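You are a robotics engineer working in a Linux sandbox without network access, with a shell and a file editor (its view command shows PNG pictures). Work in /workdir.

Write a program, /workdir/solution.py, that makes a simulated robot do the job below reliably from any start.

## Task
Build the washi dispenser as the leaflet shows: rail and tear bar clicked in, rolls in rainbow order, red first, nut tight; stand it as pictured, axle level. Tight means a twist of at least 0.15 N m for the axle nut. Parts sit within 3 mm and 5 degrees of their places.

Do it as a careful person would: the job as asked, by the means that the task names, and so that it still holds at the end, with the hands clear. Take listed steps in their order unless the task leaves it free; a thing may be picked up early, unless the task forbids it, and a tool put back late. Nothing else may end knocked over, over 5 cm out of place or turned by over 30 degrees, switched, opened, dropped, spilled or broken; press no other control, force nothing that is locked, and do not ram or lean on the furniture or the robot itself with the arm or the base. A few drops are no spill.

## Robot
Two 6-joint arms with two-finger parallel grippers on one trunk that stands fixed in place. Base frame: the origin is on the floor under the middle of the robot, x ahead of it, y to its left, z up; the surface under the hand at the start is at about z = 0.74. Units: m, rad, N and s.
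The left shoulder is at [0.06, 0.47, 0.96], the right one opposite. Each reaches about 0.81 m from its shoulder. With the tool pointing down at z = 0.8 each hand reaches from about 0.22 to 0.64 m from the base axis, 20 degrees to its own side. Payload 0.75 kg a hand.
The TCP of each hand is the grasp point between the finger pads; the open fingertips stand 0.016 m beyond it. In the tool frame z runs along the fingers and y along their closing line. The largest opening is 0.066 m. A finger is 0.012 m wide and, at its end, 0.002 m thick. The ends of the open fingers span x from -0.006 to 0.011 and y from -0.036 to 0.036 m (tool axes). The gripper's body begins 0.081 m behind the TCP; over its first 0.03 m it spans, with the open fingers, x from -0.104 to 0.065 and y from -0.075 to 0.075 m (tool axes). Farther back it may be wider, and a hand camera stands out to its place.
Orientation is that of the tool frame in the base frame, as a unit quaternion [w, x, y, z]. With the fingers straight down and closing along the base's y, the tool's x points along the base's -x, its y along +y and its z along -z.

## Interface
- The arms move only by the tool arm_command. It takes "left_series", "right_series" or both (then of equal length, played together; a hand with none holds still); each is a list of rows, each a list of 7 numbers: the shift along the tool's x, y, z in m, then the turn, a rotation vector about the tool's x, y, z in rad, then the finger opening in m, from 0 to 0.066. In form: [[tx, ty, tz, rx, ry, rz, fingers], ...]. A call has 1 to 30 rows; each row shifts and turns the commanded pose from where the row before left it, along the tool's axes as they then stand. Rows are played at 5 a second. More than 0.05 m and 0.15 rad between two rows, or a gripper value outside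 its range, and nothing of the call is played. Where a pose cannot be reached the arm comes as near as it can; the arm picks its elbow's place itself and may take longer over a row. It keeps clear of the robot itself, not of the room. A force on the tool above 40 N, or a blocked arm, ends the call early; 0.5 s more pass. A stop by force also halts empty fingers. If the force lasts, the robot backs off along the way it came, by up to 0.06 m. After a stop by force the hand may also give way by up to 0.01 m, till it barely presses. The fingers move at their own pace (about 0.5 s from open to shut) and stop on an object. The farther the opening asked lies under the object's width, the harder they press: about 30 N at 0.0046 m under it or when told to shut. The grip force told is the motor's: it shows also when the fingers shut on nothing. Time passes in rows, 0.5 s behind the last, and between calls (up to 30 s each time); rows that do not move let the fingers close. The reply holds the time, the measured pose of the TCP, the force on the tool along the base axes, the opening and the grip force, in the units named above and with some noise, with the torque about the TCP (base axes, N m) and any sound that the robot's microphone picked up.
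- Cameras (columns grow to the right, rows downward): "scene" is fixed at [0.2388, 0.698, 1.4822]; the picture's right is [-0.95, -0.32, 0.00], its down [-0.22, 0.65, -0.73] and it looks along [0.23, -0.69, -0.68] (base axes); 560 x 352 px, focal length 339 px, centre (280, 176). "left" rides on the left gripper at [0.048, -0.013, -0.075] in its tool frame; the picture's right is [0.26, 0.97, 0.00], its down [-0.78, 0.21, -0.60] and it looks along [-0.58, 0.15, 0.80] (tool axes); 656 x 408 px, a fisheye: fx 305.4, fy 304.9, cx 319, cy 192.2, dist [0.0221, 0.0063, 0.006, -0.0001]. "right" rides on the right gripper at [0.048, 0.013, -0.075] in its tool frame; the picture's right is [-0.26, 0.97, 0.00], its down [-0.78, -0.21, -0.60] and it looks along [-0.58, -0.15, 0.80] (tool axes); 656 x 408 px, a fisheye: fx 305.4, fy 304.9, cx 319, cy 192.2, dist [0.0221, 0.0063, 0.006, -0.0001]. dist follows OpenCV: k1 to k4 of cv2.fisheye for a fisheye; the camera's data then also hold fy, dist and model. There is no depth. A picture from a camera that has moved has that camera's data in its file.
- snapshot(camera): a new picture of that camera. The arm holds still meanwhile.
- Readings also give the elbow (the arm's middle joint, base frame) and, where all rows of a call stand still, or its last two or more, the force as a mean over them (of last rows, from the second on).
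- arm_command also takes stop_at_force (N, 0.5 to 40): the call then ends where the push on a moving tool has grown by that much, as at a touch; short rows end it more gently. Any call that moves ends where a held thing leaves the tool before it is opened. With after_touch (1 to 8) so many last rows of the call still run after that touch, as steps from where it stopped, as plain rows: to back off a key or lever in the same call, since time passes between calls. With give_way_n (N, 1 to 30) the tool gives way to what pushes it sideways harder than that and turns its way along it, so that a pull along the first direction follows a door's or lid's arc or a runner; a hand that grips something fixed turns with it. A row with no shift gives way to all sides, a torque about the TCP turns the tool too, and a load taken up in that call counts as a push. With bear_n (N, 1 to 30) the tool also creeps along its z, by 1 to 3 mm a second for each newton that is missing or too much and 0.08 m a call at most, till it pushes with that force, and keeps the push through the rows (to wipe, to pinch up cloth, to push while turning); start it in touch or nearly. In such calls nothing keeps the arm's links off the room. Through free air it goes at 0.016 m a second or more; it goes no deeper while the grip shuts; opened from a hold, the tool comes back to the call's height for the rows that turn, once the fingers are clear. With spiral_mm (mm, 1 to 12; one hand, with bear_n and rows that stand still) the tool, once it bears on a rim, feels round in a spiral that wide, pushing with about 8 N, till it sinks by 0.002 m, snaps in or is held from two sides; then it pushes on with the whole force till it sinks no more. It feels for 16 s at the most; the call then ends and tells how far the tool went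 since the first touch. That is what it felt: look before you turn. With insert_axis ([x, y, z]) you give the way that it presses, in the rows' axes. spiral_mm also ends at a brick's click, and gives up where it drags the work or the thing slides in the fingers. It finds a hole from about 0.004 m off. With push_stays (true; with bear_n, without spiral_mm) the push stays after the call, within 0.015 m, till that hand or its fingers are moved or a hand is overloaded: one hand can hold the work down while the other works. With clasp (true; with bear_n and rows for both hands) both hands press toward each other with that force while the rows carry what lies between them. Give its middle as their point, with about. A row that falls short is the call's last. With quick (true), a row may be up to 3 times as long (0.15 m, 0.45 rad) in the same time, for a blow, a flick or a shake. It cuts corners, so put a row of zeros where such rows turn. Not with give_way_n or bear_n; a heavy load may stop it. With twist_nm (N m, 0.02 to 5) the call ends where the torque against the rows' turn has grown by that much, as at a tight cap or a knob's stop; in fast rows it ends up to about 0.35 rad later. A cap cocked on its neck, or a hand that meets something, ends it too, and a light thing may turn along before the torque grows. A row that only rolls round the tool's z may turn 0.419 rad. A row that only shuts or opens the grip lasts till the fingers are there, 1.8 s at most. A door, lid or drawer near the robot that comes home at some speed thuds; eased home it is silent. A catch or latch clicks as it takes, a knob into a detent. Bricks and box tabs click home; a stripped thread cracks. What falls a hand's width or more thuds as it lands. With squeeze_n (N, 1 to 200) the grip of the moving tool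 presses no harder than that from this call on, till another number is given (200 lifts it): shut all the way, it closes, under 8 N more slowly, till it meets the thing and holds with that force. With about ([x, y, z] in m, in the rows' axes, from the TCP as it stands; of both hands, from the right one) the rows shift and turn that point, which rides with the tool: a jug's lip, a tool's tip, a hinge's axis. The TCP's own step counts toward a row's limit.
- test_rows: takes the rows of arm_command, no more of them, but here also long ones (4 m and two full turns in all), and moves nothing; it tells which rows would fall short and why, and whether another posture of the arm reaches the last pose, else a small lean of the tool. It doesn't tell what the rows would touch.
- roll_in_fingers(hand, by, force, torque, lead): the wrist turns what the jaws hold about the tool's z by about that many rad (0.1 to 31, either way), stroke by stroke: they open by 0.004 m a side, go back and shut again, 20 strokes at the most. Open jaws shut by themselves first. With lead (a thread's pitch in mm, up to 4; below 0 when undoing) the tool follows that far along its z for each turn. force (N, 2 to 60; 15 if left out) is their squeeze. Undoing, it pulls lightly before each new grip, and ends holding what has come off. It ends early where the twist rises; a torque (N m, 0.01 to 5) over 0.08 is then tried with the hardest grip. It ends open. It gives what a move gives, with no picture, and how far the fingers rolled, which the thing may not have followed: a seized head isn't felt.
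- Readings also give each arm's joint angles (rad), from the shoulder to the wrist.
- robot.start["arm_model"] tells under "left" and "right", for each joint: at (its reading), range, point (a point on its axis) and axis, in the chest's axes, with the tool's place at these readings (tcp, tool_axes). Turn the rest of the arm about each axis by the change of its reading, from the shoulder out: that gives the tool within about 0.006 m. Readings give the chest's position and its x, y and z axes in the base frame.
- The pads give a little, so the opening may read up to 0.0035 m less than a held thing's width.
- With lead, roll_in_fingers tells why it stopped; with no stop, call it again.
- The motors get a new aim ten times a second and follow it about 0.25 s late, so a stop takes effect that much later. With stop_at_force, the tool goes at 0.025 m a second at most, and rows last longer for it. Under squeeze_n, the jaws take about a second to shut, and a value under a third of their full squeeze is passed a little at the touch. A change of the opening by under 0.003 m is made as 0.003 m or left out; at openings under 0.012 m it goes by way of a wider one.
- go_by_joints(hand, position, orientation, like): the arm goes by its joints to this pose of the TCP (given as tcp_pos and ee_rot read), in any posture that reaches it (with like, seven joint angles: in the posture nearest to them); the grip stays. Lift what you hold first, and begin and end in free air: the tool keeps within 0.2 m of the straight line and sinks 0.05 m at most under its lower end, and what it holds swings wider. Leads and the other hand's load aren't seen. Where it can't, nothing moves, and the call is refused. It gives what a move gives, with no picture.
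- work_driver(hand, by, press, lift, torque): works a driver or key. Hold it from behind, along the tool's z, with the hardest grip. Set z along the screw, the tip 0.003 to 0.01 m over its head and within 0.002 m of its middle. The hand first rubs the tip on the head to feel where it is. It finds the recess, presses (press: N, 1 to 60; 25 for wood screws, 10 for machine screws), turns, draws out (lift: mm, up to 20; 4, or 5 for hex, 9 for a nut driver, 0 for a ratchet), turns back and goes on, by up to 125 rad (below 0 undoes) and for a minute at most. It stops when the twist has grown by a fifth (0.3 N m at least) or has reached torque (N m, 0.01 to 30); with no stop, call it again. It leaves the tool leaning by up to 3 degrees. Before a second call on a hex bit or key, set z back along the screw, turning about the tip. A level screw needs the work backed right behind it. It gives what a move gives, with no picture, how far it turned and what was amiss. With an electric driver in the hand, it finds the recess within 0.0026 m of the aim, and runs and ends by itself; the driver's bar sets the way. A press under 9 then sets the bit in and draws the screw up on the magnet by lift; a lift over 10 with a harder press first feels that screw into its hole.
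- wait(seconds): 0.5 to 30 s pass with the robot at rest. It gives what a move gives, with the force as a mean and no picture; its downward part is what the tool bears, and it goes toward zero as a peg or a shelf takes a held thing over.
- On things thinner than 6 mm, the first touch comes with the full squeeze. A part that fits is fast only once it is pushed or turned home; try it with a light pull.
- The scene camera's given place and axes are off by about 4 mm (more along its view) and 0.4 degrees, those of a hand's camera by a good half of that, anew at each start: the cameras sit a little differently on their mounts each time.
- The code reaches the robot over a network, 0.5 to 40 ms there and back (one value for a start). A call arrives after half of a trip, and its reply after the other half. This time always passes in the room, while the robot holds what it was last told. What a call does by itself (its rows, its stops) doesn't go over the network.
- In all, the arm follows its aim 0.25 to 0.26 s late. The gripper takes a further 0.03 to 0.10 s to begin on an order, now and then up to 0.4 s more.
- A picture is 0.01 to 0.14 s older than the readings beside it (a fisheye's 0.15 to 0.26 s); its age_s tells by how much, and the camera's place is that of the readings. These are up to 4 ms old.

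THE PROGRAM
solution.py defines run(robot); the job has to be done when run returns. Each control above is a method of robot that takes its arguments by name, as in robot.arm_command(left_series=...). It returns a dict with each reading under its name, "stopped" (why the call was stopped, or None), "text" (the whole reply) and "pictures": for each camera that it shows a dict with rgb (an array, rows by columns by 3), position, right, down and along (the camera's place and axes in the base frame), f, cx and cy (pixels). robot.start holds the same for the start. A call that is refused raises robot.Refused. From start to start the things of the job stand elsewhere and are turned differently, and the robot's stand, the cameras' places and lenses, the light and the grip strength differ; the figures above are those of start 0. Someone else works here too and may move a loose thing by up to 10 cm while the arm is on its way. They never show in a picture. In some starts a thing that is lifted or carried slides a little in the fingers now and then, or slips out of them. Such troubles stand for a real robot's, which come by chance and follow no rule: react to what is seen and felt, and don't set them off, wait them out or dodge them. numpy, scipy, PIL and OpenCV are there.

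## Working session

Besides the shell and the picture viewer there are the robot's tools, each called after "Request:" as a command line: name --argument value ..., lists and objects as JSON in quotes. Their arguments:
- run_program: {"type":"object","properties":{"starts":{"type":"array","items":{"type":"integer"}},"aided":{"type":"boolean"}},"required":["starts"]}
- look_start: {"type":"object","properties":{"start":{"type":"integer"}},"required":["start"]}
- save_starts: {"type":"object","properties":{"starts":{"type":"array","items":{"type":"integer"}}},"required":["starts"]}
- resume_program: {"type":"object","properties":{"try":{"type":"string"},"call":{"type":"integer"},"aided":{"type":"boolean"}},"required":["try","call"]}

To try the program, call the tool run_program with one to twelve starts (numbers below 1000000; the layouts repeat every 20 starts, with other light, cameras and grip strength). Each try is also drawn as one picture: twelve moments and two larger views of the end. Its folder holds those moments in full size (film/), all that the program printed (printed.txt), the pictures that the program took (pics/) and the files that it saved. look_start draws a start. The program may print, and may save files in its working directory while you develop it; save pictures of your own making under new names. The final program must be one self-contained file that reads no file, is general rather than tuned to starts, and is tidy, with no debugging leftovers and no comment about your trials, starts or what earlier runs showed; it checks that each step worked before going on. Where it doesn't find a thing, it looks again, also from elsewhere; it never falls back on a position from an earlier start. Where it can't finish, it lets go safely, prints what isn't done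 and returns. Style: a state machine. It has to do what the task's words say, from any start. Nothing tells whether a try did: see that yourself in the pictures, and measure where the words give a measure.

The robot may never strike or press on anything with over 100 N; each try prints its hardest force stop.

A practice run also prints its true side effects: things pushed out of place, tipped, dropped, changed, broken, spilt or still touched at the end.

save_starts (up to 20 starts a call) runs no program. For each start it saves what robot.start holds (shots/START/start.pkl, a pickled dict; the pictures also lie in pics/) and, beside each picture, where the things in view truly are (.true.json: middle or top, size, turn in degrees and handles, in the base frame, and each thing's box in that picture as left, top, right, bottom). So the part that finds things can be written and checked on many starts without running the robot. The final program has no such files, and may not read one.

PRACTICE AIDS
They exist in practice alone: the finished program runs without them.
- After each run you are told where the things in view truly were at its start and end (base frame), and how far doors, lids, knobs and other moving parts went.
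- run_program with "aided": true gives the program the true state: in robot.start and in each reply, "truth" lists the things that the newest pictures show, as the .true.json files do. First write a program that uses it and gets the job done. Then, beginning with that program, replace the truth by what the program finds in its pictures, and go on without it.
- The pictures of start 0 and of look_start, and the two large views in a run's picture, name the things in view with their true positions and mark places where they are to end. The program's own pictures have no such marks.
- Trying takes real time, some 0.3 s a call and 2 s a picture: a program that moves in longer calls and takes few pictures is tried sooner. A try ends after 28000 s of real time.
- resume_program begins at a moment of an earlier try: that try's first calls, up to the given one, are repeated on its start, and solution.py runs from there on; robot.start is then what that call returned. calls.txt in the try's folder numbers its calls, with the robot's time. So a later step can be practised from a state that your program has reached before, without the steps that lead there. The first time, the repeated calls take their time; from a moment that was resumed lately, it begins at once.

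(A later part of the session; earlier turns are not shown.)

```bash
cd /workdir; ls; wc -l src/*.py dev/*.py; cat src/00_head.py src/10_models.py
```

```text
build.py
dev
old
pics
runs
shots
solution.py
src
start0
view
   142 src/00_head.py
   233 src/10_models.py
   334 src/20_vision.py
    42 src/25_search.py
   209 src/30_arm.py
   328 src/40_bench.py
   344 src/50_job.py
     9 dev/a.py
    25 dev/an1.py
    32 dev/an10.py
    10 dev/an2.py
    44 dev/an3.py
    30 dev/an4.py
    19 dev/an5.py
    68 dev/an6.py
    25 dev/an7.py
    18 dev/an8.py
    59 dev/an9.py
    52 dev/base0.py
     7 dev/d1.py
    25 dev/d2.py
    50 dev/dry.py
    34 dev/e1.py
    14 dev/e2.py
    33 dev/e3.py
     5 dev/e4.py
    11 dev/ed.py
   197 dev/harness.py
    17 dev/kin.py
    17 dev/kq.py
    16 dev/mj.py
     8 dev/mont.py
    20 dev/opt.py
  1632 dev/sol.py
    14 dev/sum.py
    24 dev/t1.py
    13 dev/tab.py
     8 dev/tab2.py
   122 dev/trace.py
    42 dev/util.py
    61 dev/vis0.py
  4393 total
"""Builds the washi tape dispenser with two soft arms and their hand cameras.

Models of the parts are fitted to the edges in each picture. One Kalman filter
turns these fits into the places of the parts, the offsets of the joints and
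the seats of the cameras. A state machine goes through the leaflet's steps and
checks each of them before it goes on.
"""
from dataclasses import dataclass
from enum import Enum
from functools import cache

import cv2
import numpy as np
from scipy.spatial import ConvexHull
from scipy.spatial.transform import Rotation

MM = 0.001
DEG = np.pi / 180
X, Y, Z = np.eye(3)
TABLE = 0.74
MAT = TABLE + 6 * MM
BENCH = ((0.15, 0.72), (-0.56, 0.56))
OPEN = 0.066
SIDES = ("left", "right")


# --------------------------------------------------------------------- poses

def pose(shift=(0, 0, 0), turn=(0, 0, 0)):
    """A 4 x 4 pose from a position and a rotation vector."""
    result = np.eye(4)
    result[:3, :3] = cv2.Rodrigues(np.array(turn, float))[0]
    result[:3, 3] = shift
    return result


def turned(turn, about=(0, 0, 0)):
    """A rotation about a point."""
    return pose(about, turn) @ pose(-np.asarray(about, float))


def inverse(frame):
    result = np.eye(4)
    result[:3, :3] = frame[:3, :3].T
    result[:3, 3] = -frame[:3, :3].T @ frame[:3, 3]
    return result


def carry(frame, points):
    return np.asarray(points) @ frame[:3, :3].T + frame[:3, 3]


def turn_of(frame):
    return Rotation.from_matrix(frame[:3, :3]).as_rotvec()


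def yaw_of(frame):
    return np.arctan2(frame[1, 0], frame[0, 0])


def upright(frame):
    """The base's axes at a frame's origin, as that frame sees them."""
    return pose(turn=-turn_of(frame))


def lean_of(frame):
    return np.arccos(np.clip(frame[2, 2], -1, 1))


def wrap(angle):
    return (angle + np.pi) % (2 * np.pi) - np.pi


def length(vectors):
    return np.linalg.norm(vectors, axis=-1)


def unit(vectors):
    return vectors / (length(vectors)[..., None] + 1e-12)


def heading(angle):
    return np.array([np.cos(angle), np.sin(angle), 0.0])


def adjoint(frame):
    """Takes a small motion (shift, turn) from a frame's axes to its parent's."""
    result = np.zeros((6, 6))
    result[:3, :3] = result[3:, 3:] = frame[:3, :3]
    result[:3, 3:] = np.cross(frame[:3, 3], frame[:3, :3].T).T
    return result


def spread(shift, turn, about=np.eye(4)):
    """The covariance of a pose that is this unsure (mm, degrees) in the frame `about`."""
    sigma = np.r_[np.broadcast_to(shift, 3) * MM, np.broadcast_to(turn, 3) * DEG]
    return adjoint(about) @ np.diag(sigma ** 2) @ adjoint(about).T


# ---------------------------------------------------------------- kinematics

class Chain:
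    """The six joints of an arm, which turn about z, y, y, z, y, z."""

    AXES = (Z, Y, Y, Z, Y, Z)
    UPPER_ARM, FOREARM, HAND = np.array([0.0595, 0, 0.3]), 0.3, 0.2
    LINKS = (0 * Z, UPPER_ARM, FOREARM * Z, 0 * Z, 0 * Z, HAND * Z)
    LOW = np.array([-3.05, -1.81, 0.62, -1.3, -1.83, -3.05])
    HIGH = np.array([3.05, 1.22, 3.10, 1.3, 2.19, 3.05])

    def __init__(self, shoulder):
        self.shoulder = np.array(shoulder)

    def forward(self, joints):
        """The tool's pose, and the motion that each joint gives it."""
        frame, screws = pose(self.shoulder), []
        for angle, axis, link in zip(joints, self.AXES, self.LINKS):
            along = frame[:3, :3] @ axis
            screws.append(np.r_[np.cross(frame[:3, 3], along), along])
            frame = frame @ pose(turn=angle * axis) @ pose(link)
        return frame, np.array(screws).T

    def solve(self, tool, least_bend=0.0):
        """The joints for a pose, elbow up; the tool stays short of one that is too far."""
        wrist = tool[:3, 3] - self.HAND * tool[:3, 2] - self.shoulder
        upper = length(self.UPPER_ARM)
        crank = np.arctan2(self.UPPER_ARM[0], self.UPPER_ARM[2])
        cosine = (wrist @ wrist - upper ** 2 - self.FOREARM ** 2) / (2 * upper * self.FOREARM)
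        bend = np.arccos(np.clip(cosine, -1, np.cos(least_bend)))
        swing = np.arctan2(wrist[1], wrist[0])
        lift = (np.arctan2(length(wrist[:2]), wrist[2]) - crank
                - np.arctan2(self.FOREARM * np.sin(bend), upper + self.FOREARM * np.cos(bend)))
        rest = inverse(pose(turn=swing * Z) @ pose(turn=(lift + bend + crank) * Y)) @ tool
        way = np.copysign(1, rest[0, 2])
        return np.array([swing, lift, bend + crank, np.arctan2(way * rest[1, 2], way * rest[0, 2]),
                         way * lean_of(rest), np.arctan2(way * rest[2, 1], -way * rest[2, 0])])

    def margin(self, joints):
        """How far the joints are from their ends and from a straight wrist."""
        return min(np.min(joints - self.LOW), np.min(self.HIGH - joints), joints[4] - 0.2)


# -------------------------------------------------------------------- models

# How the colour changes from just outside an edge to just inside it.
WHITE = (0.0, 0.0, 1.0)
HOLE = (-0.33, -0.33, -0.33)
TRAY_INSIDE = (-1.0, 0.0, 0.3)
BLACK = (-0.5, -0.5, 0.0)
WARM = (0.0, 0.0, 0.0)              # wood or brass, before anything less warm

TAPES = {"red": (0.9, -0.55, -0.35), "orange": (0.8, -0.1, -0.7), "yellow": (0.5, 0.4, -0.9),
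         "green": (-0.7, 1.0, -0.3), "blue": (-0.8, 0.0, 0.8), "purple": (0.2, -1.0, 0.8)}
RAINBOW = tuple(TAPES)
HUES = np.array([5, 26, 50, 105, 212, 290]) * DEG

# The dispenser's frame: z along the axle, from the outer face of its plate.
PLATE = np.array([(-62, -31), (30, -31), (30, 11), (14, 25), (-30, 25), (-62, 17)]) * MM
PLATE_THICK = 9 * MM
RAIL_AT = np.array([-37.95, -19.45, 0]) * MM
BAR_AT = np.array([-51.95, 3, 0]) * MM
SOCKET_FLOOR, AXLE_TOP, STUD_TOP = 2 * MM, 101 * MM, 121 * MM
ROD_LENGTH, ROLL_WIDTH, NUT_HEIGHT = 108 * MM, 15 * MM, 11 * MM
LAID = turned(np.pi / 2 * X, PLATE[0, 1] * Y)       # tipped over the plate's straight edge
TRAYS = ("tape tray", "parts tray")
TRAY_SIZE = np.array([260, 280]) * MM
STANDS = {"foot rail": np.array([-50, 70, 6]) * MM, "tear bar": np.array([50, 70, 6]) * MM}

# The middle between the finger tips, in the tool's frame.
TIPS = np.array([4.2, -0.7, 16]) * MM


def circle(radius, centre=(0, 0, 0), corners=48):
    angles = np.arange(corners) * 2 * np.pi / corners
    return radius * MM * np.c_[np.cos(angles), np.sin(angles)] + np.asarray(centre)[:2]


def box(width, depth, centre=(0, 0, 0)):
    signs = np.array([(-1, -1), (1, -1), (1, 1), (-1, 1)])
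    return signs * [width * MM / 2, depth * MM / 2] + np.asarray(centre)[:2]


def edge_rows(points, along, outward, colour):
    """Edge samples, a row each: point, direction, way out of the thing, colour step."""
    return np.hstack([np.broadcast_to(part, np.shape(points)) for part in (points, along, outward, colour)])


class Mark:
    """A convex outline drawn on a face that looks along z."""

    planes = None

    def __init__(self, outline, height, colour, step=2.5):
        self.top, self.colour, self.step = height, colour, step * MM
        self.corners = np.c_[outline, np.zeros(len(outline))]
        sides = np.roll(self.corners, -1, axis=0) - self.corners
        self.along = unit(sides)
        self.outward = np.cross(self.along, Z)
        if len(outline) > 8:
            count = int(np.clip(length(sides).sum() / self.step, 12, len(outline)))
            samples = [(i * len(outline) // count, 0.5) for i in range(count)]
        else:
            samples = []
            for i, size in enumerate(length(sides)):
                inset = min(3 * MM / size, 0.35)
                shares = np.linspace(inset, 1 - inset, max(2, int(size / self.step)))
                samples += [(i, share) for share in shares]
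        self.side, share = map(np.array, zip(*samples))
        self.points = self.corners[self.side] + share[:, None] * sides[self.side]

    def ring(self, height):
        return edge_rows(self.points + height * Z, self.along[self.side], self.outward[self.side], self.colour)

    def edges(self, eye):
        rows = self.ring(self.top)
        return rows[unit(eye - rows[:, :3])[:, 2] > 0.2]


class Slab(Mark):
    """A prism that hides what is behind it and shows the outline of its top."""

    def __init__(self, outline, bottom, top, colour, step=2.5):
        super().__init__(outline, top, colour, step)
        self.bottom = bottom
        walls = np.c_[self.outward, -np.sum(self.outward * self.corners, axis=1) - 1.5 * MM]
        self.planes = np.vstack([walls[::max(1, len(walls) // 12)], [0, 0, 1, -top], [0, 0, -1, bottom]])


class Post(Slab):
    """A prism that shows its silhouette; `ends` are the heights at which that closes."""

    def __init__(self, outline, bottom, top, colour, ends=(None, None), step=1.5):
        super().__init__(outline, bottom, top, colour, step)
        self.ends = ends

    def edges(self, eye):
        rows = [np.zeros((0, 12))]
        if self.colour is None:
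            return rows[0]
        facing = np.sum((eye - self.corners) * self.outward, axis=1) > 0
        heights = np.arange(self.bottom + 3 * MM, self.top - 2 * MM, 3 * MM)
        for i in np.flatnonzero(facing != np.roll(facing, 1)):
            rows.append(edge_rows(self.corners[i] + heights[:, None] * Z, Z,
                                  self.outward[i] + self.outward[i - 1], self.colour))
        for height, end_seen in zip(self.ends, (eye[2] < self.bottom, eye[2] > self.top)):
            if height is not None:
                rows.append(self.ring(height)[facing[self.side] != end_seen])
        return np.vstack(rows)


class Lid(Mark):
    """The outline of a top, but only where no side face lies behind it in the picture."""

    def edges(self, eye):
        rows = super().edges(eye)
        return rows[np.sum(unit(eye - rows[:, :3]) * rows[:, 6:9], axis=1) < 0.03]


class Hull:
    """A convex lump that only hides things."""

    def __init__(self, points, margin=1.5):
        self.planes = ConvexHull(points).equations - [0, 0, 0, margin * MM]

    def edges(self, eye):
        return np.zeros((0, 12))


class Finger(Hull):
    """A finger on the tool's +y or -y side, with the edges that its own camera sees."""

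    def __init__(self, sign, opening):
        self.sign = sign
        tip = [(-0.72, 0, 16), (9.2, 0, 16), (9.18, 1.92, 16), (-0.72, 1.92, 16)]
        root = [(-21.37, 5.83, -40), (20.5, 5.83, -40), (20.31, 26.38, -40), (-21, 26, -40)]
        self.corners = self.place(tip + root, sign, opening)
        super().__init__(self.corners)
        self.planes[self.planes[:, 1] * sign < -0.9, 3] += 1.5 * MM

    @staticmethod
    def place(points, sign, opening):
        return (np.array(points) * MM + opening / 2 * Y) * [1, sign, 1] + TIPS[1] * Y

    def edges(self, eye):
        lines = [(0, 4, np.linspace(0.08, 0.92, 14), -X - self.sign * Y), (0, 1, np.linspace(0.25, 0.75, 5), Z)]
        if eye[1] * self.sign > 0:
            lines.append((2, 6, np.linspace(0.05, 0.7, 14), X + self.sign * Y))
        rows = []
        for first, last, shares, outward in lines:
            line = self.corners[last] - self.corners[first]
            rows.append(edge_rows(self.corners[first] + shares[:, None] * line, unit(line), outward, BLACK))
        return np.vstack(rows)


def gripper_model(opening):
    knuckle = [(x, y, z) for y in (6, 30) for x, z in ((-22, -38), (21, -38), (31, -50), (-32, -80), (29, -80))]
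    return ([Finger(sign, opening) for sign in (-1, 1)]
            + [Hull(Finger.place(knuckle, sign, opening)) for sign in (-1, 1)])


def plate_model(play):
    return [Slab(PLATE, 0, PLATE_THICK, WHITE, step=3),
            Mark(circle(6 + play, RAIL_AT), PLATE_THICK, HOLE, step=2),
            Mark(box(4 + 2 * play, 16 + 2 * play, BAR_AT), PLATE_THICK, HOLE, step=2)]


def roll_model(colour):
    return [Post(circle(22), 0, ROLL_WIDTH, None), Lid(circle(22), ROLL_WIDTH, colour),
            Mark(circle(16.5), ROLL_WIDTH, 0.1 - np.array(colour))]


def dispenser_model():
    heights = PLATE_THICK + ROLL_WIDTH * np.arange(7)
    top = AXLE_TOP + PLATE_THICK
    return [Post(PLATE, 0, PLATE_THICK, None), Slab(PLATE, AXLE_TOP, top, WHITE, step=3),
            Post(circle(6, RAIL_AT), PLATE_THICK, AXLE_TOP, None), Post(box(4, 16, BAR_AT), PLATE_THICK, AXLE_TOP, WARM),
            Post(circle(11.7), top, STUD_TOP, WARM, (top, STUD_TOP), 2),
            *(Post(circle(22), *ends, colour) for *ends, colour in zip(heights, heights[1:], TAPES.values()))]


def tray_model():
    width, depth = TRAY_SIZE / MM
    walls = [outline for sign in (-1, 1) for outline in (box(5, depth, sign * (width - 5) / 2 * MM * X),
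                                                         box(width, 5, sign * (depth - 5) / 2 * MM * Y))]
    return ([Mark(box(width - 10, depth - 10), 11 * MM, TRAY_INSIDE, step=7)]
            + [Post(outline, 0, 11 * MM, None) for outline in walls])


MODELS = {
    "tape tray": tray_model(),
    "parts tray": tray_model() + [Post(box(36, 36, STANDS["foot rail"]), 6 * MM, 31 * MM, None),
                                  Post(box(30, 36, STANDS["tear bar"]), 6 * MM, 31 * MM, None)],
    "axle": plate_model(0.25) + [Post(circle(14), PLATE_THICK, AXLE_TOP, WARM, (PLATE_THICK, 99.5 * MM), 3),
                                 Post(circle(3), AXLE_TOP, STUD_TOP, None)],
    "foot rail": [Post(circle(6), 0, ROD_LENGTH, WARM, (0.5 * MM, ROD_LENGTH - 0.5 * MM))],
    "tear bar": [Post(box(4, 16), 0, ROD_LENGTH, WARM, (0, ROD_LENGTH))],
    "end plate": plate_model(0.5) + [Mark(circle(3.5), PLATE_THICK, HOLE, step=1.5)],
    "nut": [Post(circle(11.7), 0, NUT_HEIGHT, WARM, (0, NUT_HEIGHT), 2), Mark(circle(3), NUT_HEIGHT, HOLE, step=1)],
    **{name: roll_model(colour) for name, colour in TAPES.items()},
    "dispenser": dispenser_model(),
}


@dataclass(frozen=True)
class Part:
    """How a part is handled; lengths in mm, angles in degrees."""

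    side: str               # the hand that takes it
    grip: tuple             # where the finger tips go, in the part's frame
    width: float            # what the fingers read when they hold it
    opening: float
    seat: tuple = (0, 0, 0)  # where it is let go, in the dispenser's frame
    mouth: float = 0        # the height at which it starts to go on or in
    facing: float = 0       # the way the hand faces then
    period: float = 0       # the turn after which it looks the same; 0 for a round one
    squeeze: float = 200
    lift: float = 35        # how far it is lifted off its place
    flat: bool = False      # the fingers need its two flat sides


# Other ways than upright in which a thing may lie, and the turn after which it then looks the same.
RESTS = {"dispenser": [(LAID, 360)]}

PARTS = {
    "axle": Part("right", (0, 0, 88), 27.4, 50, period=360, lift=18),
    "foot rail": Part("right", (0, 0, 76), 10.8, 24, (*RAIL_AT[:2] / MM, 3), 9, 70, lift=50),
    "tear bar": Part("right", (0, 0, 84), 3.2, 16, (*BAR_AT[:2] / MM, 3), 9, 90, 180, lift=50, flat=True),
    **{name: Part("left", (0, 0, 3.5), 43, 56, (0, 0, 9 + 15 * i), 101, 15, squeeze=12)
       for i, name in enumerate(RAINBOW)},
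    "end plate": Part("right", (-18, -3, -8), 55, 66, (0, 0, 101), 121, 180, 360, flat=True),
    "nut": Part("right", (0, 0, 2), 22.7, 34, (0, 0, 117), 121, 140),
    "dispenser": Part("right", (-16, -3, 96), 55, 66, facing=180, period=360, lift=18, flat=True),
}
```

```bash
cd /workdir; cat src/50_job.py
```

```text
# ------------------------------------------------------------- state machine

class State(Enum):
    SURVEY = "find the parts"
    PLACE_BASE = "stand the axle between the arms"
    FETCH = "take the next part"
    FIT = "put the part in its place"
    CHECK = "see that the part is in its place"
    CLICK = "click the part in"
    TIGHTEN = "tighten the nut"
    MAKE_ROOM = "set the dispenser where it has room to be tipped"
    LAY_DOWN = "stand the dispenser with its axle level"
    INSPECT = "see that the dispenser stands as pictured"
    RECOVER = "get the hands free"
    GIVE_UP = "let go"
    DONE = "done"


class Job(Bench):
    """Each state does its step, checks it and names the next state. A setback leads to RECOVER."""

    SETBACKS_PER_STEP = 6
    TIGHT = 0.17    # N m

    def __init__(self, robot):
        super().__init__(robot)
        self.robot = robot
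        self.todo = [name for name in PARTS if PARTS[name].mouth]
        self.state, self.failed, self.setbacks, self.trouble = State.SURVEY, None, 0, ""
        self.clicked = self.tight = False

    def run(self):
        while self.state is not State.DONE:
            self.step()

    def step(self):
        try:
            self.state = getattr(self, "on_" + self.state.name.lower())()
        except (Setback, self.robot.Refused) as trouble:
            self.setbacks, self.trouble = self.setbacks + 1, str(trouble)
            if self.state is not State.RECOVER:
                self.failed = self.state
            self.state = State.RECOVER if self.setbacks <= self.SETBACKS_PER_STEP else State.GIVE_UP

    def next_part(self):
        self.todo.pop(0)
        self.setbacks = 0
        return State.PLACE_BASE if self.todo else State.TIGHTEN

    def on_survey(self):
        """Finds the trays, learns the arms' errors from several views of them, and finds the parts."""
        for arm, tray in zip(self.arms, TRAYS):
            self.world.see_fingers(arm.picture())
            self.find_tray(arm, tray)
        for arm, tray in zip(self.arms[::-1], TRAYS[::-1]):
            for turn, tilt, distance in ((0, 0, 0.34), (60, 0, 0.34), (-60, 0, 0.34), (0, -22, 0.28), (0, 14, 0.4)):
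                self.travel(arm, arm.viewing(self.world.where(tray)[:3, 3], turn, tilt, distance, 0))
                self.look(arm, tray)
            self.stand_by(arm)
            self.look(arm, tray)
        self.last_seen["axle"] = self.site(ahead=0.1)[:3, 3]
        self.homes.update({name: self.world.where("parts tray") @ pose(at) for name, at in STANDS.items()})
        for name in (*RAINBOW, "axle", *STANDS, "end plate", "nut"):
            if not self.world.knows(name):
                self.find(name)
        return State.PLACE_BASE

    def find_tray(self, arm, tray):
        world, guess = self.world, np.r_[0.42, 0.55 * arm.chain.shoulder[1], TABLE]
        for turn in (0, 30, -30, None):
            frames = matches(arm.picture(), world.camera(arm.side)[0], MODELS[tray], np.eye(4),
                             np.arange(-120, -59, 6) * DEG, TABLE, 8 * MM, most=3)
            guesses = [(frame, spread([20, 20, 0.2], [0.05, 0.05, 5])) for frame in frames if frame[1, 3] * guess[1] > 0]
            world.put(tray, pose(guess), spread(0, 0))
            if world.see(arm.picture(), tray, guesses, 0.6, reach=40):
                return
            if turn is not None:
                self.travel(arm, arm.viewing(guess, turn, distance=0.4))
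        raise Setback(f"the {tray} is nowhere to be seen")

    def on_place_base(self):
        """Brings the axle within the reach of both arms, its plate's sockets toward the left one."""
        if RAINBOW[-1] in self.todo and self.load(self.right) in (None, "axle"):
            self.shift("axle", self.FACING)
        return State.FETCH

    def on_fetch(self):
        name = self.todo[0]
        arm = self.hands_for(name)[0]
        if not self.holds(arm, name):
            if name == "end plate":
                self.look_down(arm, name)
            self.fetch(name, lambda grasp: self.over_seat(name, inverse(grasp), 125))
        return State.FIT

    def look_down(self, arm, name):
        """Looks at the dispenser from above, as the hand stands when it puts this part on."""
        base = self.world.where("axle")
        yaw = yaw_of(base) + PARTS[name].facing * DEG
        self.stand_by(self.hands_for(name)[1])
        self.open(arm)
        self.travel(arm, grip_pose(carry(base, (*np.array(PARTS[name].seat[:2]) * MM, 0.155)) - 0.03 * heading(yaw), yaw))
        self.nudged()
        if not self.track("axle"):
            raise Setback("the dispenser has moved")

    def on_fit(self):
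        name = self.todo[0]
        arm, part = self.hands_for(name)[0], PARTS[name]
        self.thread(arm, name)
        held = self.world.where(name, arm.side)
        if name in RAINBOW:
            tools = [self.over_seat(name, held, height) for height in range(max(part.seat[2] + 3, 57), 91, 3)]
            arm.move(next((tool for tool in tools if self.clearance(tool, part.opening) > 2), tools[-1]), step=6)
        elif name == "end plate":
            self.lower_plate(arm, held)
        elif name in STANDS:
            self.clicked = self.push_home(arm, arm.tool, (3, 8, 12, 15, 18))
        else:
            list(arm.press(arm.planned, [3.5]))
        self.let_go(arm, name, self.seat(name, held), "axle")
        return State.CHECK

    def push_home(self, arm, goal, forces):
        """Pushes a rod down harder and harder. True if it snaps in or bears it all, False if the fingers slide."""
        heights = []
        for force in arm.press(goal, forces):
            heights.append(arm.miss(goal)[2])
            heard = "snap" in arm.reply["text"] or "click" in arm.reply["text"]
            slid = heights[-1] < heights[0] - 4.5 or length(arm.miss(goal)[:2]) > 5
            if heard or slid:
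                break
        list(arm.press(goal, (force / 2, 0)))
        return heard or not slid

    def lower_plate(self, arm, held):
        """Turns the end plate to and fro on the stud until it sinks over the rail and the bar."""
        tops = (SOCKET_FLOOR + ROD_LENGTH) / MM
        arm.move(self.over_seat("end plate", held, tops + 2), step=2)
        for wiggle in (0, 1.5, 1.5, 3, 3):
            if arm.sink(self.over_seat("end plate", held, tops), 2.5, 7, wiggle) > 4:
                return
        raise Setback("the end plate does not go over the rail and the bar")

    def on_check(self):
        world, name = self.world, self.todo[0]
        arm, seat = self.hands_for(name)[0], pose(np.array(PARTS[name].seat) * MM)
        if name == "end plate":
            seat = seat @ turned(-4 * DEG * Y, -14 * MM * X)
        loose = name in STANDS and not self.clicked
        world.put(name, seat, spread([0.6, 0.6, 1], [1, 3 if loose or name == "end plate" else 1, 0.5]), "axle")
        self.look_down(arm, name)
        seen = [world.see(hand.picture(), name, self.guesses(name), 0.55) for hand in self.arms]
        if True not in seen or abs(world.where(name, "axle")[2, 3] - seat[2, 3]) > 4 * MM:
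            world.forget(name)
            self.state = State.FETCH
            raise Setback(f"the {name} is not in its place")
        if loose:
            return State.CLICK
        if name in STANDS:
            self.merge(name, Post(MODELS[name][0].corners[:, :2] + seat[:2, 3], PLATE_THICK, AXLE_TOP, WARM))
        if name in RAINBOW:
            self.merge(name, Post(circle(22), seat[2, 3], seat[2, 3] + ROLL_WIDTH, None))
        return self.next_part()

    def merge(self, name, *shapes):
        """From now on a part counts as a piece of the dispenser."""
        self.world.models["axle"] = [*self.world.models["axle"], *shapes]
        self.world.forget(name)

    def on_click(self):
        """Pushes with the finger tips on the top of a rod that the grip could not click in."""
        world, arm, name = self.world, self.right, self.todo[0]
        goal = arm.leaning(carry(world.where(name), ROD_LENGTH * Z), yaw_of(world.where("axle")) + np.pi)
        self.state = State.CHECK
        self.travel(arm, raised(goal, 14))
        arm.fingers(3 * MM)
        arm.settle(raised(goal, 6))
        if arm.sink(goal, 2.5, 4) > 4:
            raise Setback(f"the fingers miss the top of the {name}")
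        self.clicked = self.push_home(arm, goal, range(5, 27, 3))
        if not self.clicked:
            raise Setback(f"the {name} does not click in")
        return State.CHECK

    def on_tighten(self):
        """The left hand holds the end plate while the right one turns the nut, stroke by stroke."""
        world, arm = self.world, self.right
        self.hold_dispenser()
        self.travel(arm, raised(self.at_nut(-110), 25))
        arm.fingers(PARTS["nut"].opening * MM)
        resisted = 0
        for _ in range(18):
            self.grip_nut()
            resisted = (resisted + 1) * self.turn_nut(self.TIGHT, 220)
            if resisted == 2:
                break
        else:
            raise Setback("the nut does not get tight")
        for _ in range(2):
            self.grip_nut()
            self.turn_nut(2 * self.TIGHT, 50)
        if world.where("nut", "axle")[2, 3] > AXLE_TOP + PLATE_THICK + 3 * MM:
            raise Setback("the nut is stuck above the end plate")
        self.tight, self.setbacks = True, 0
        world.put("dispenser", world.where("axle"), spread([4, 4, 0.5], [0.3, 0.3, 4]))
        for name in ("nut", "end plate", "axle"):
            world.forget(name)
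        return State.MAKE_ROOM

    def hold_dispenser(self):
        """The left hand comes down round the end plate, which hangs a little, takes it and holds it level."""
        world, arm = self.world, self.left

        def hold(height):
            tips = carry(world.where("end plate"), np.array([-29, -3, 4.5]) * MM)
            return raised(grip_pose(tips, yaw_of(world.where("axle")), 87 * DEG), height)

        self.look_down(self.right, "nut")
        self.stand_by(self.right)
        arm.swing(hold(100))
        arm.move(hold(32), learn=0.5)
        arm.settle(hold(24), within=1.5)
        arm.move(hold(5), step=6)
        arm.settle(hold(0), within=1.2)
        arm.fingers(0)
        if abs(arm.opening / MM - PARTS["end plate"].width) > 4:
            raise Setback("the left hand has not got the end plate")
        level = pose(AXLE_TOP * Z)
        arm.move(raised(world.where("axle") @ level @ inverse(world.where("end plate")) @ arm.planned, 1), step=4)
        world.put("end plate", level, spread([0.5, 0.5, 1.5], [1, 3, 0.5]), "axle")

    def grip_nut(self):
        world, arm = self.world, self.right
        if arm.tips[2] < carry(world.where("axle"), STUD_TOP * Z)[2] + 8 * MM:
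            arm.move(self.at_nut(-110), step=45)
        self.nudged(1.5)
        world.loosen("nut", spread([0, 0, 0.7], 0))
        world.loosen("end plate", spread([0, 0, 0.5], [0, 1, 0]))
        self.look(arm, "end plate")
        if not self.look(arm, "nut"):
            raise Setback("the nut does not show on the axle")
        arm.settle(self.at_nut(-110), within=1.3)
        self.shut_on_nut()

    def shut_on_nut(self):
        self.right.fingers(0)
        if abs(self.right.opening / MM - PARTS["nut"].width) > 2:
            raise Setback("the nut is not in the fingers")

    def at_nut(self, turn):
        """The right tool on the nut, its wrist turned clockwise by so many degrees."""
        nut = self.world.where("nut")[:3, 3]
        return grip_pose(nut + 3 * MM * Z, self.right.bearing(nut) - turn * DEG)

    def turn_nut(self, twist, by):
        """Turns the gripped nut by so many degrees and lets it go. True if it resisted with this twist."""
        resisted = False
        try:
            self.right.move(*map(self.at_nut, np.arange(8, by + 1, 8) - 110), step=45, twist_nm=twist)
        except Setback as stop:
            resisted = "torque grew" in str(stop)
            if not resisted:
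                raise
        self.right.fingers(PARTS["nut"].opening * MM)
        return resisted

    def on_make_room(self):
        self.stand_by(self.right)
        self.shift("dispenser", -90 * DEG, 0.11, np.vstack([PLATE, PLATE[:2] - [0, STUD_TOP]]))
        return State.LAY_DOWN

    def on_lay_down(self):
        """Takes the dispenser by the nut and tips it over its straight edge."""
        world, arm, nut = self.world, self.right, (STUD_TOP - 4.5 * MM) * Z
        yaw = yaw_of(world.where("dispenser")) + np.pi / 2
        tilt = np.pi - lean_of(arm.leaning(carry(world.where("dispenser"), nut), yaw, least=6))

        def holding(tipped=0.0):
            tips = carry(world.where("dispenser") @ turned(tipped * X, PLATE[0, 1] * Y), nut)
            return grip_pose(tips, yaw, min(tilt + tipped, 42 * DEG)) @ pose(2.5 * MM * Z)

        self.state = State.INSPECT
        self.travel(arm, raised(holding(), 25))
        arm.fingers(PARTS["nut"].opening * MM)
        arm.settle(raised(holding(), 14), within=1.5)
        if not self.look(arm, "dispenser"):
            raise Setback("the dispenser has moved")
        arm.settle(holding())
        self.shut_on_nut()
        arm.move(*(holding(tipped * DEG) for tipped in range(5, 91, 5)), step=6)
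        self.let_go(arm, "dispenser", world.where("dispenser") @ LAID)
        return State.INSPECT

    def on_inspect(self):
        world, arm = self.world, self.right
        self.open(arm)
        self.travel(arm, arm.viewing(carry(world.where("dispenser"), 0.06 * Z), distance=0.28))
        self.track("dispenser")
        if lean_of(world.where("dispenser") @ inverse(LAID)) > 5 * DEG:
            self.state = State.MAKE_ROOM
            raise Setback("the axle is not level")
        self.stand_by(arm)
        print("The dispenser is built and stands with its axle level.")
        return State.DONE

    def on_recover(self):
        """Frees both hands, keeping what they still hold, and goes back to the step that failed."""
        dropped = False
        for arm in self.arms[::-1]:
            name = self.load(arm)
            arm.ease()
            if name and not self.holds(arm, name):
                self.lose(name)
                dropped = True
            elif name and name not in STANDS:
                self.put_back(arm, name)
            if not self.load(arm):
                arm.fingers(min(OPEN, max(arm.grip, arm.opening + 10 * MM, PARTS[name].opening * MM if name else 0)))
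            self.stand_by(arm)
        if dropped and self.failed is State.FIT:
            return State.CHECK
        return State.PLACE_BASE if self.failed in (State.FETCH, State.FIT) else self.failed

    def on_give_up(self):
        """Puts back what the hands hold, takes them away and tells what is left to do."""
        for arm in self.arms[::-1]:
            name = self.load(arm)
            try:
                if name and self.holds(arm, name):
                    self.put_back(arm, name)
                else:
                    arm.fingers(min(OPEN, arm.opening + 10 * MM))
                self.stand_by(arm)
            except (Setback, self.robot.Refused) as trouble:
                print(f"The {arm.side} hand stays where it is: {trouble}.")
        left = [f"fit the {name}" for name in self.todo] + [State.TIGHTEN.value] * (not self.tight)
        print(f"Could not {self.failed.value}: {self.trouble}.")
        print(f"Not done: {', '.join(left + [State.LAY_DOWN.value])}.")
        return State.DONE


def run(robot):
    Job(robot).run()
```

```bash
cd /workdir; cat src/40_bench.py
```

```text
# -------------------------------------------------------------------- skills

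@cache
def hand_points(opening):
    """Points on the fingers and under the gripper's body, in the tool's frame, and the room that each needs."""
    shares = np.array([(a, b, c) for a in np.linspace(0, 1, 5) for b in (0, 1) for c in (0, 0.08, 0.16, 0.3, 0.5, 0.75, 1)])
    across, out, up = shares.T[:, :, None]
    fingers = []
    for sign in (-1, 1):
        tip, root = Finger(sign, opening).corners.reshape(2, 4, 3)
        corners = [(1 - up) * low + up * high for low, high in zip(tip, root)]
        fingers.append(corners[0] + across * (corners[1] - corners[0]) + out * (corners[3] - corners[0]))
    body = [(x, y, -81) for x in range(-104, 66, 12) for y in range(-72, 73, 12)]
    camera = [(x, y, -58) for x in range(30, 70, 12) for y in range(-30, 31, 12)]
    points = np.vstack([*fingers, np.array(body + camera) * MM])
    return points, np.where(points[:, 2] < -50 * MM, 8 * MM, 0)


class Bench:
    """What the two hands can do with the parts: see, find, fetch, thread and set down."""

    OVERHEAD = TABLE + 150 * MM
    FACING = -58 * DEG

    def __init__(self, robot):
        self.world = World(robot.start)
        self.left, self.right = self.arms = [Arm(robot, self.world, side) for side in SIDES]
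        self.homes, self.last_seen = {}, {}

    def hands_for(self, name):
        """The hand that works on a part, and the one that looks on."""
        return self.arms if PARTS[name].side == "left" else self.arms[::-1]

    def load(self, arm):
        """The part that a hand has taken, if any."""
        return next((name for name in self.world.anchors if self.world.parents[name] == arm.side), None)

    def holds(self, arm, name):
        return self.load(arm) == name and -2.5 < arm.opening / MM - PARTS[name].width < 4

    def lose(self, name):
        self.last_seen[name] = self.world.where(name)[:3, 3]
        self.world.forget(name)

    def site(self, yaw=FACING, ahead=0.0, outline=PLATE):
        """The place between the trays that suits both arms best."""
        x = max(self.world.where("parts tray")[0, 3] - 0.09, 0.33) + ahead
        corners = np.c_[outline, np.zeros(len(outline))]

        def cost(frame):
            gap = min(self.world.gap(tray, carry(frame, corners)).min() for tray in TRAYS)
            left, right = (length((frame[:3, 3] - arm.chain.shoulder)[:2]) for arm in self.arms)
            return max(left, right + 0.05) + 3 * max(0, 0.02 - gap)

        return min((pose((x, y, TABLE), yaw * Z) for y in np.arange(-0.15, 0.15, 0.005)), key=cost)

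    # moving

    def travel(self, arm, goal):
        """Takes a hand and its load to a pose, over all that stands on the bench."""
        name = self.load(arm)
        hang = max(0, arm.tips[2] - self.world.where(name)[2, 3]) if name else 0
        arm.travel(goal, self.OVERHEAD + hang)

    def stand_by(self, arm):
        """Takes a hand out of the other's way, to where its camera sees the dispenser."""
        goal = arm.viewing(carry(self.site(), (-0.02, 0, 0.06)), tilt=25, distance=0.38, rise=0)
        if arm.plan[4] < 0:
            arm.fingers(OPEN)
            arm.move(raised(arm.planned, (self.OVERHEAD - arm.tips[2]) / MM + 50), step=10)
            arm.swing(goal)
        self.open(arm)
        self.travel(arm, goal)

    def open(self, arm):
        if not self.load(arm) and arm.grip < OPEN:
            self.travel(arm, raised(arm.planned, max(0, self.OVERHEAD - arm.tips[2]) / MM))
            arm.fingers(OPEN)

    # seeing

    def guesses(self, name):
        """How a thing may have moved since it was last seen."""
        anchor, parent = self.world.anchors[name], self.world.parents[name]
        if parent in SIDES:
            grip, down = inverse(anchor) @ pose(TIPS), -self.world.where(parent)[2, :3]
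            slid = spread([2, 0.5, 3], [2, 7, 2], grip)
            return [(anchor, spread(0.3, 0.7, grip))] + [(pose(way * MM * down) @ anchor, slid) for way in (0, 5, 10, 16, -6)]
        if parent:
            return [(anchor, spread(0.1, 0.2)), (anchor, spread([0.4, 0.4, 2], [1, 3, 0.3]))]
        return [(anchor, spread([size, size, 0], [0, 0, size], upright(anchor))) for size in (0.1, 4)]

    def look(self, arm, name):
        """Whether a hand's camera shows a thing near where it was; None if it cannot tell."""
        return self.world.see(arm.picture(), name, self.guesses(name), reach=40 if name in TRAYS else 16)

    def watch(self, name):
        """Looks at a thing with both cameras. False if it should show and does not."""
        seen = [self.look(arm, name) for arm in self.arms]
        return True in seen or False not in seen

    def track(self, name):
        """Looks at the axle or the dispenser. If it has gone from its place, finds it and tells False."""
        if self.watch(name):
            return True
        self.last_seen[name] = self.world.where(name)[:3, 3]
        self.find(name)
        return False

    def nudged(self, size=1.0):
        """Allows for the dispenser having been touched."""
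        self.world.loosen("axle", spread([size, size, 0], [0, 0, size], upright(self.world.where("axle"))))

    def spot(self, arm, name):
        """Searches a hand's picture for a part, anywhere on the bench."""
        world, picture, camera = self.world, arm.picture(), self.world.camera(arm.side)[0]
        frames = [self.homes[name]] if name in self.homes else []
        for rest, period in [] if name in STANDS else [(np.eye(4), PARTS[name].period)] + RESTS.get(name, []):
            yaws = np.arange(0, period or 1, 6) * DEG
            for frame in matches(picture, camera, world.models[name], rest, yaws, MAT, 2 * MM):
                ray = frame[:3, 3] - camera[:3, 3]
                frames.append(pose((world.floor(frame[:3, 3]) - MAT) * ray / ray[2]) @ frame)
        others = [world.where(other)[:3, 3] for other in world.anchors
                  if other in PARTS and name not in (other, world.parents[other])]
        frames = [frame for frame in frames if all(length(frame[:3, 3] - other) > 20 * MM for other in others)
                  and (name not in RAINBOW or tape_colour(picture, inverse(camera) @ frame) == name)]
        if not frames:
            return False
        unsure = [6, 6, 8 if name == "end plate" else 0.3], [0.3, 0.3, 4]
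        known = world.knows(name)
        if not known:
            world.put(name, frames[0], spread(0, 1.5 if name in STANDS else 0))
        found = world.see(picture, name, [(frame, spread(*unsure, upright(frame))) for frame in frames], 0.7)
        if not (found or known):
            world.forget(name)
        return found

    def find(self, name):
        """Looks for a part from one place after the other."""
        own, other = self.hands_for(name)
        trays = {arm: self.world.where(tray)[:3, 3] for arm, tray in zip(self.arms, TRAYS)}
        middle = [self.site(ahead=ahead)[:3, 3] for ahead in (0.12, 0)]
        views = [(own, trays[own]), *((arm, point) for arm in (own, other) for point in middle), (other, trays[other])]
        if name in self.last_seen:
            views.insert(0, (own, np.r_[self.last_seen[name][:2], TABLE]))
        for turn in (0, 45, -45):
            for arm, point in views:
                self.stand_by(other if arm is own else own)
                self.open(arm)
                self.travel(arm, arm.viewing(point, turn))
                if self.spot(arm, name):
                    self.stand_by(other)
                    return
        raise Setback(f"the {name} is nowhere to be seen")

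    # handling

    def clearance(self, tool, opening, solids=None):
        """How many mm a hand at this pose keeps off the things that stand on the bench."""
        points, room = hand_points(opening * MM)
        solids = solids or self.world.solids(np.eye(4), but=(*SIDES, *map(self.load, self.arms)))
        points = carry(tool, points)
        return min(np.min(np.max(points @ planes[:, :3].T + planes[:, 3], axis=1) - room) for planes in solids) / MM

    def choose_grasp(self, arm, name, destination):
        """The best tool pose for taking a part, in the part's frame; `destination` tells where it leads."""
        part, frame = PARTS[name], self.world.where(name)
        solids = self.world.solids(np.eye(4), but=SIDES)
        tips = carry(frame, np.array(part.grip) * MM)
        yaws = yaw_of(frame) + np.arange(part.facing, part.facing + 360, 180 if part.flat else 15) * DEG
        best, chosen = -np.inf, None
        for tilt in range(0, 50, 4):
            lowest = self.world.floor(tips) + (2 + 5 * np.sin(tilt * DEG)) * MM
            for yaw in yaws:
                worth = -tilt - 4 * abs(wrap(yaw - arm.bearing(tips)))
                tool = grip_pose(np.r_[tips[:2], max(tips[2], lowest)], yaw, tilt * DEG)
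                if worth <= best or not arm.reaches(tool, raised(tool, part.lift)):
                    continue
                margin = arm.margin(tool, destination(inverse(frame) @ tool))
                worth -= 50 * np.clip(0.35 - margin, 0, 0.35) + 60 * (margin < 0.1)
                worth -= 25 * max(0, 3 - self.clearance(tool, part.opening, solids))
                if worth > best:
                    best, chosen = worth, inverse(frame) @ tool
        if chosen is None:
            raise Setback(f"the {name} is out of reach")
        return chosen

    def approach(self, arm, name, grasp):
        """Brings the open fingers down round a part. False as soon as it is not where it was."""
        def goal(height=0):
            return raised(self.world.where(name) @ grasp, height)

        self.travel(arm, goal(55))
        if not self.look(arm, name):
            return False
        arm.fingers(PARTS[name].opening * MM)
        arm.settle(goal(42 if PARTS[name].grip[2] > 50 else 24), within=1.5)
        if self.look(arm, name) is False:
            return False
        arm.move(goal(5), step=10)
        arm.settle(goal(), within=1.2)
        if self.look(arm, name) is False:
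            return False
        if length(arm.miss(goal())) > 1.8:
            arm.settle(goal(), within=1.2)
        return True

    def fetch(self, name, destination):
        """Takes a part and lifts it clear."""
        world, part, (arm, other) = self.world, PARTS[name], self.hands_for(name)
        self.stand_by(other)
        for _ in range(3):
            self.open(arm)
            if not world.knows(name):
                self.find(name)
            grasp = self.choose_grasp(arm, name, destination)
            if self.approach(arm, name, grasp):
                break
            self.last_seen[name] = world.where(name)[:3, 3]
            self.find(name)
        else:
            raise Setback(f"the {name} does not show from near")
        arm.fingers(0, part.squeeze)
        self.homes[name], held = world.where(name), world.where(name, arm.side)
        grip = carry(grasp, TIPS)
        world.put(name, pose((TIPS - carry(held, grip)) * Y) @ held, spread(1, 2, pose(grip)), arm.side)
        self.check_hold(arm, name)
        arm.move(raised(arm.planned, part.lift), step=6)
        self.check_hold(arm, name)

    def shift(self, name, yaw, ahead=0.0, outline=PLATE):
        """Carries the axle or the dispenser low over the bench to its site, in stages if need be."""
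        world, arm, site, lift = self.world, self.right, self.site(yaw, ahead, outline), PARTS[name].lift
        for _ in range(4):
            if not world.knows(name):
                self.find(name)
            if not self.holds(arm, name):
                off = inverse(site) @ world.where(name)
                if length(off[:3, 3]) < 20 * MM and length(turn_of(off)) < 15 * DEG:
                    return
                self.fetch(name, lambda grasp: raised(site @ grasp, lift))
            grasp = inverse(world.where(name, arm.side))
            turns = sorted(np.arange(-180, 180, 30) * DEG, key=abs)
            stages = (self.site(yaw + turn, ahead + more, outline) for more in (0, 0.06, 0.12) for turn in turns)
            stage = next((stage for stage in stages if arm.reaches(stage @ grasp)), self.homes[name])
            arm.move(raised(stage @ grasp, lift), step=10, learn=0.5)
            self.set_down(arm, name, stage)
            self.track(name)
        raise Setback(f"the {name} does not get to its place")

    def check_hold(self, arm, name):
        if not self.holds(arm, name):
            raise Setback(f"the {name} is not in the fingers")

    def let_go(self, arm, name, frame, parent=None):
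        """Opens the fingers on a part that is now at this pose, and lifts them off it."""
        arm.ease()
        arm.fingers(PARTS[name].opening * MM)
        self.world.put(name, frame, spread([0.5, 0.5, 1], 1) if parent else spread([2, 2, 0.2], [0.05, 0.05, 2]), parent)
        arm.move(raised(arm.planned, max(20, (self.OVERHEAD - arm.tips[2]) / MM)), step=10)

    def set_down(self, arm, name, frame):
        """Puts a held part on the bench, from just above this pose."""
        self.look(arm, name)
        goal = frame @ inverse(self.world.where(name, arm.side))
        arm.move(raised(goal, 8), step=8)
        arm.sink(raised(goal, 1), 1.5, 6)
        self.let_go(arm, name, frame)

    def put_back(self, arm, name):
        self.travel(arm, raised(self.homes[name] @ inverse(self.world.where(name, arm.side)), PARTS[name].lift))
        self.set_down(arm, name, self.homes[name])

    def seat(self, name, held):
        """A part's pose in the dispenser, given how it sits in the hand."""
        part = PARTS[name]
        yaw = yaw_of(grip_pose(0 * Z, part.facing * DEG) @ held) / DEG
        if part.period:
            yaw = part.period * round(yaw / part.period)
        return pose(np.array(part.seat) * MM, yaw * DEG * Z)

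    def over_seat(self, name, held, height):
        """The tool that holds a part over its seat, with its foot at this height (mm)."""
        return raised(self.world.where("axle") @ self.seat(name, held), height - PARTS[name].seat[2]) @ inverse(held)

    def thread(self, arm, name):
        """Starts a held part on the axle or in its socket, by light pecks that spread out.

        A rod first touches the plate beside its socket, which gives the level that it must sink below.
        """
        world, part = self.world, PARTS[name]

        def goal(height):
            return self.over_seat(name, world.where(name, arm.side), height)

        def take_aim():
            self.check_hold(arm, name)
            if not self.track("axle"):
                raise Setback("the dispenser has moved")
            if not self.watch(name):
                raise Setback(f"the {name} does not show in the hand")
            if not arm.reaches(goal(part.mouth)):
                raise Setback(f"the {name} sits askew in the fingers")

        self.nudged(0.5)
        self.travel(arm, goal(145))
        take_aim()
        arm.move(goal(145), goal(part.mouth + 22))
        take_aim()
        rod, level = name in STANDS, -np.inf
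        for tried in range(-rod, 12):
            aside = 0.5 * np.sqrt(max(0, tried - 3)) * heading(2.4 * tried)
            aside = pose(MM * (aside if tried >= 0 else 8 * world.where("axle")[:3, 1]))
            arm.move(aside @ goal(part.mouth + 8), step=8)
            arm.settle(aside @ goal(part.mouth + 3.5), world.where(name, arm.side)[:3, 3], within=1.4)
            take_aim()
            sunk = arm.sink(aside @ goal(part.mouth), 2.5, 25 if rod else 5)
            self.check_hold(arm, name)
            if (arm.tips[2] < level - 3.5 * MM) if rod else sunk > 3:
                return
            if rod:
                level = max(level, arm.tips[2])
                world.anchors[name] = world.anchors[name] @ pose((sunk - 0.5) * MM * Z)
            arm.move(raised(arm.planned, 6), step=3)
            self.nudged(0.5)
        raise Setback(f"the {name} does not go on")
```

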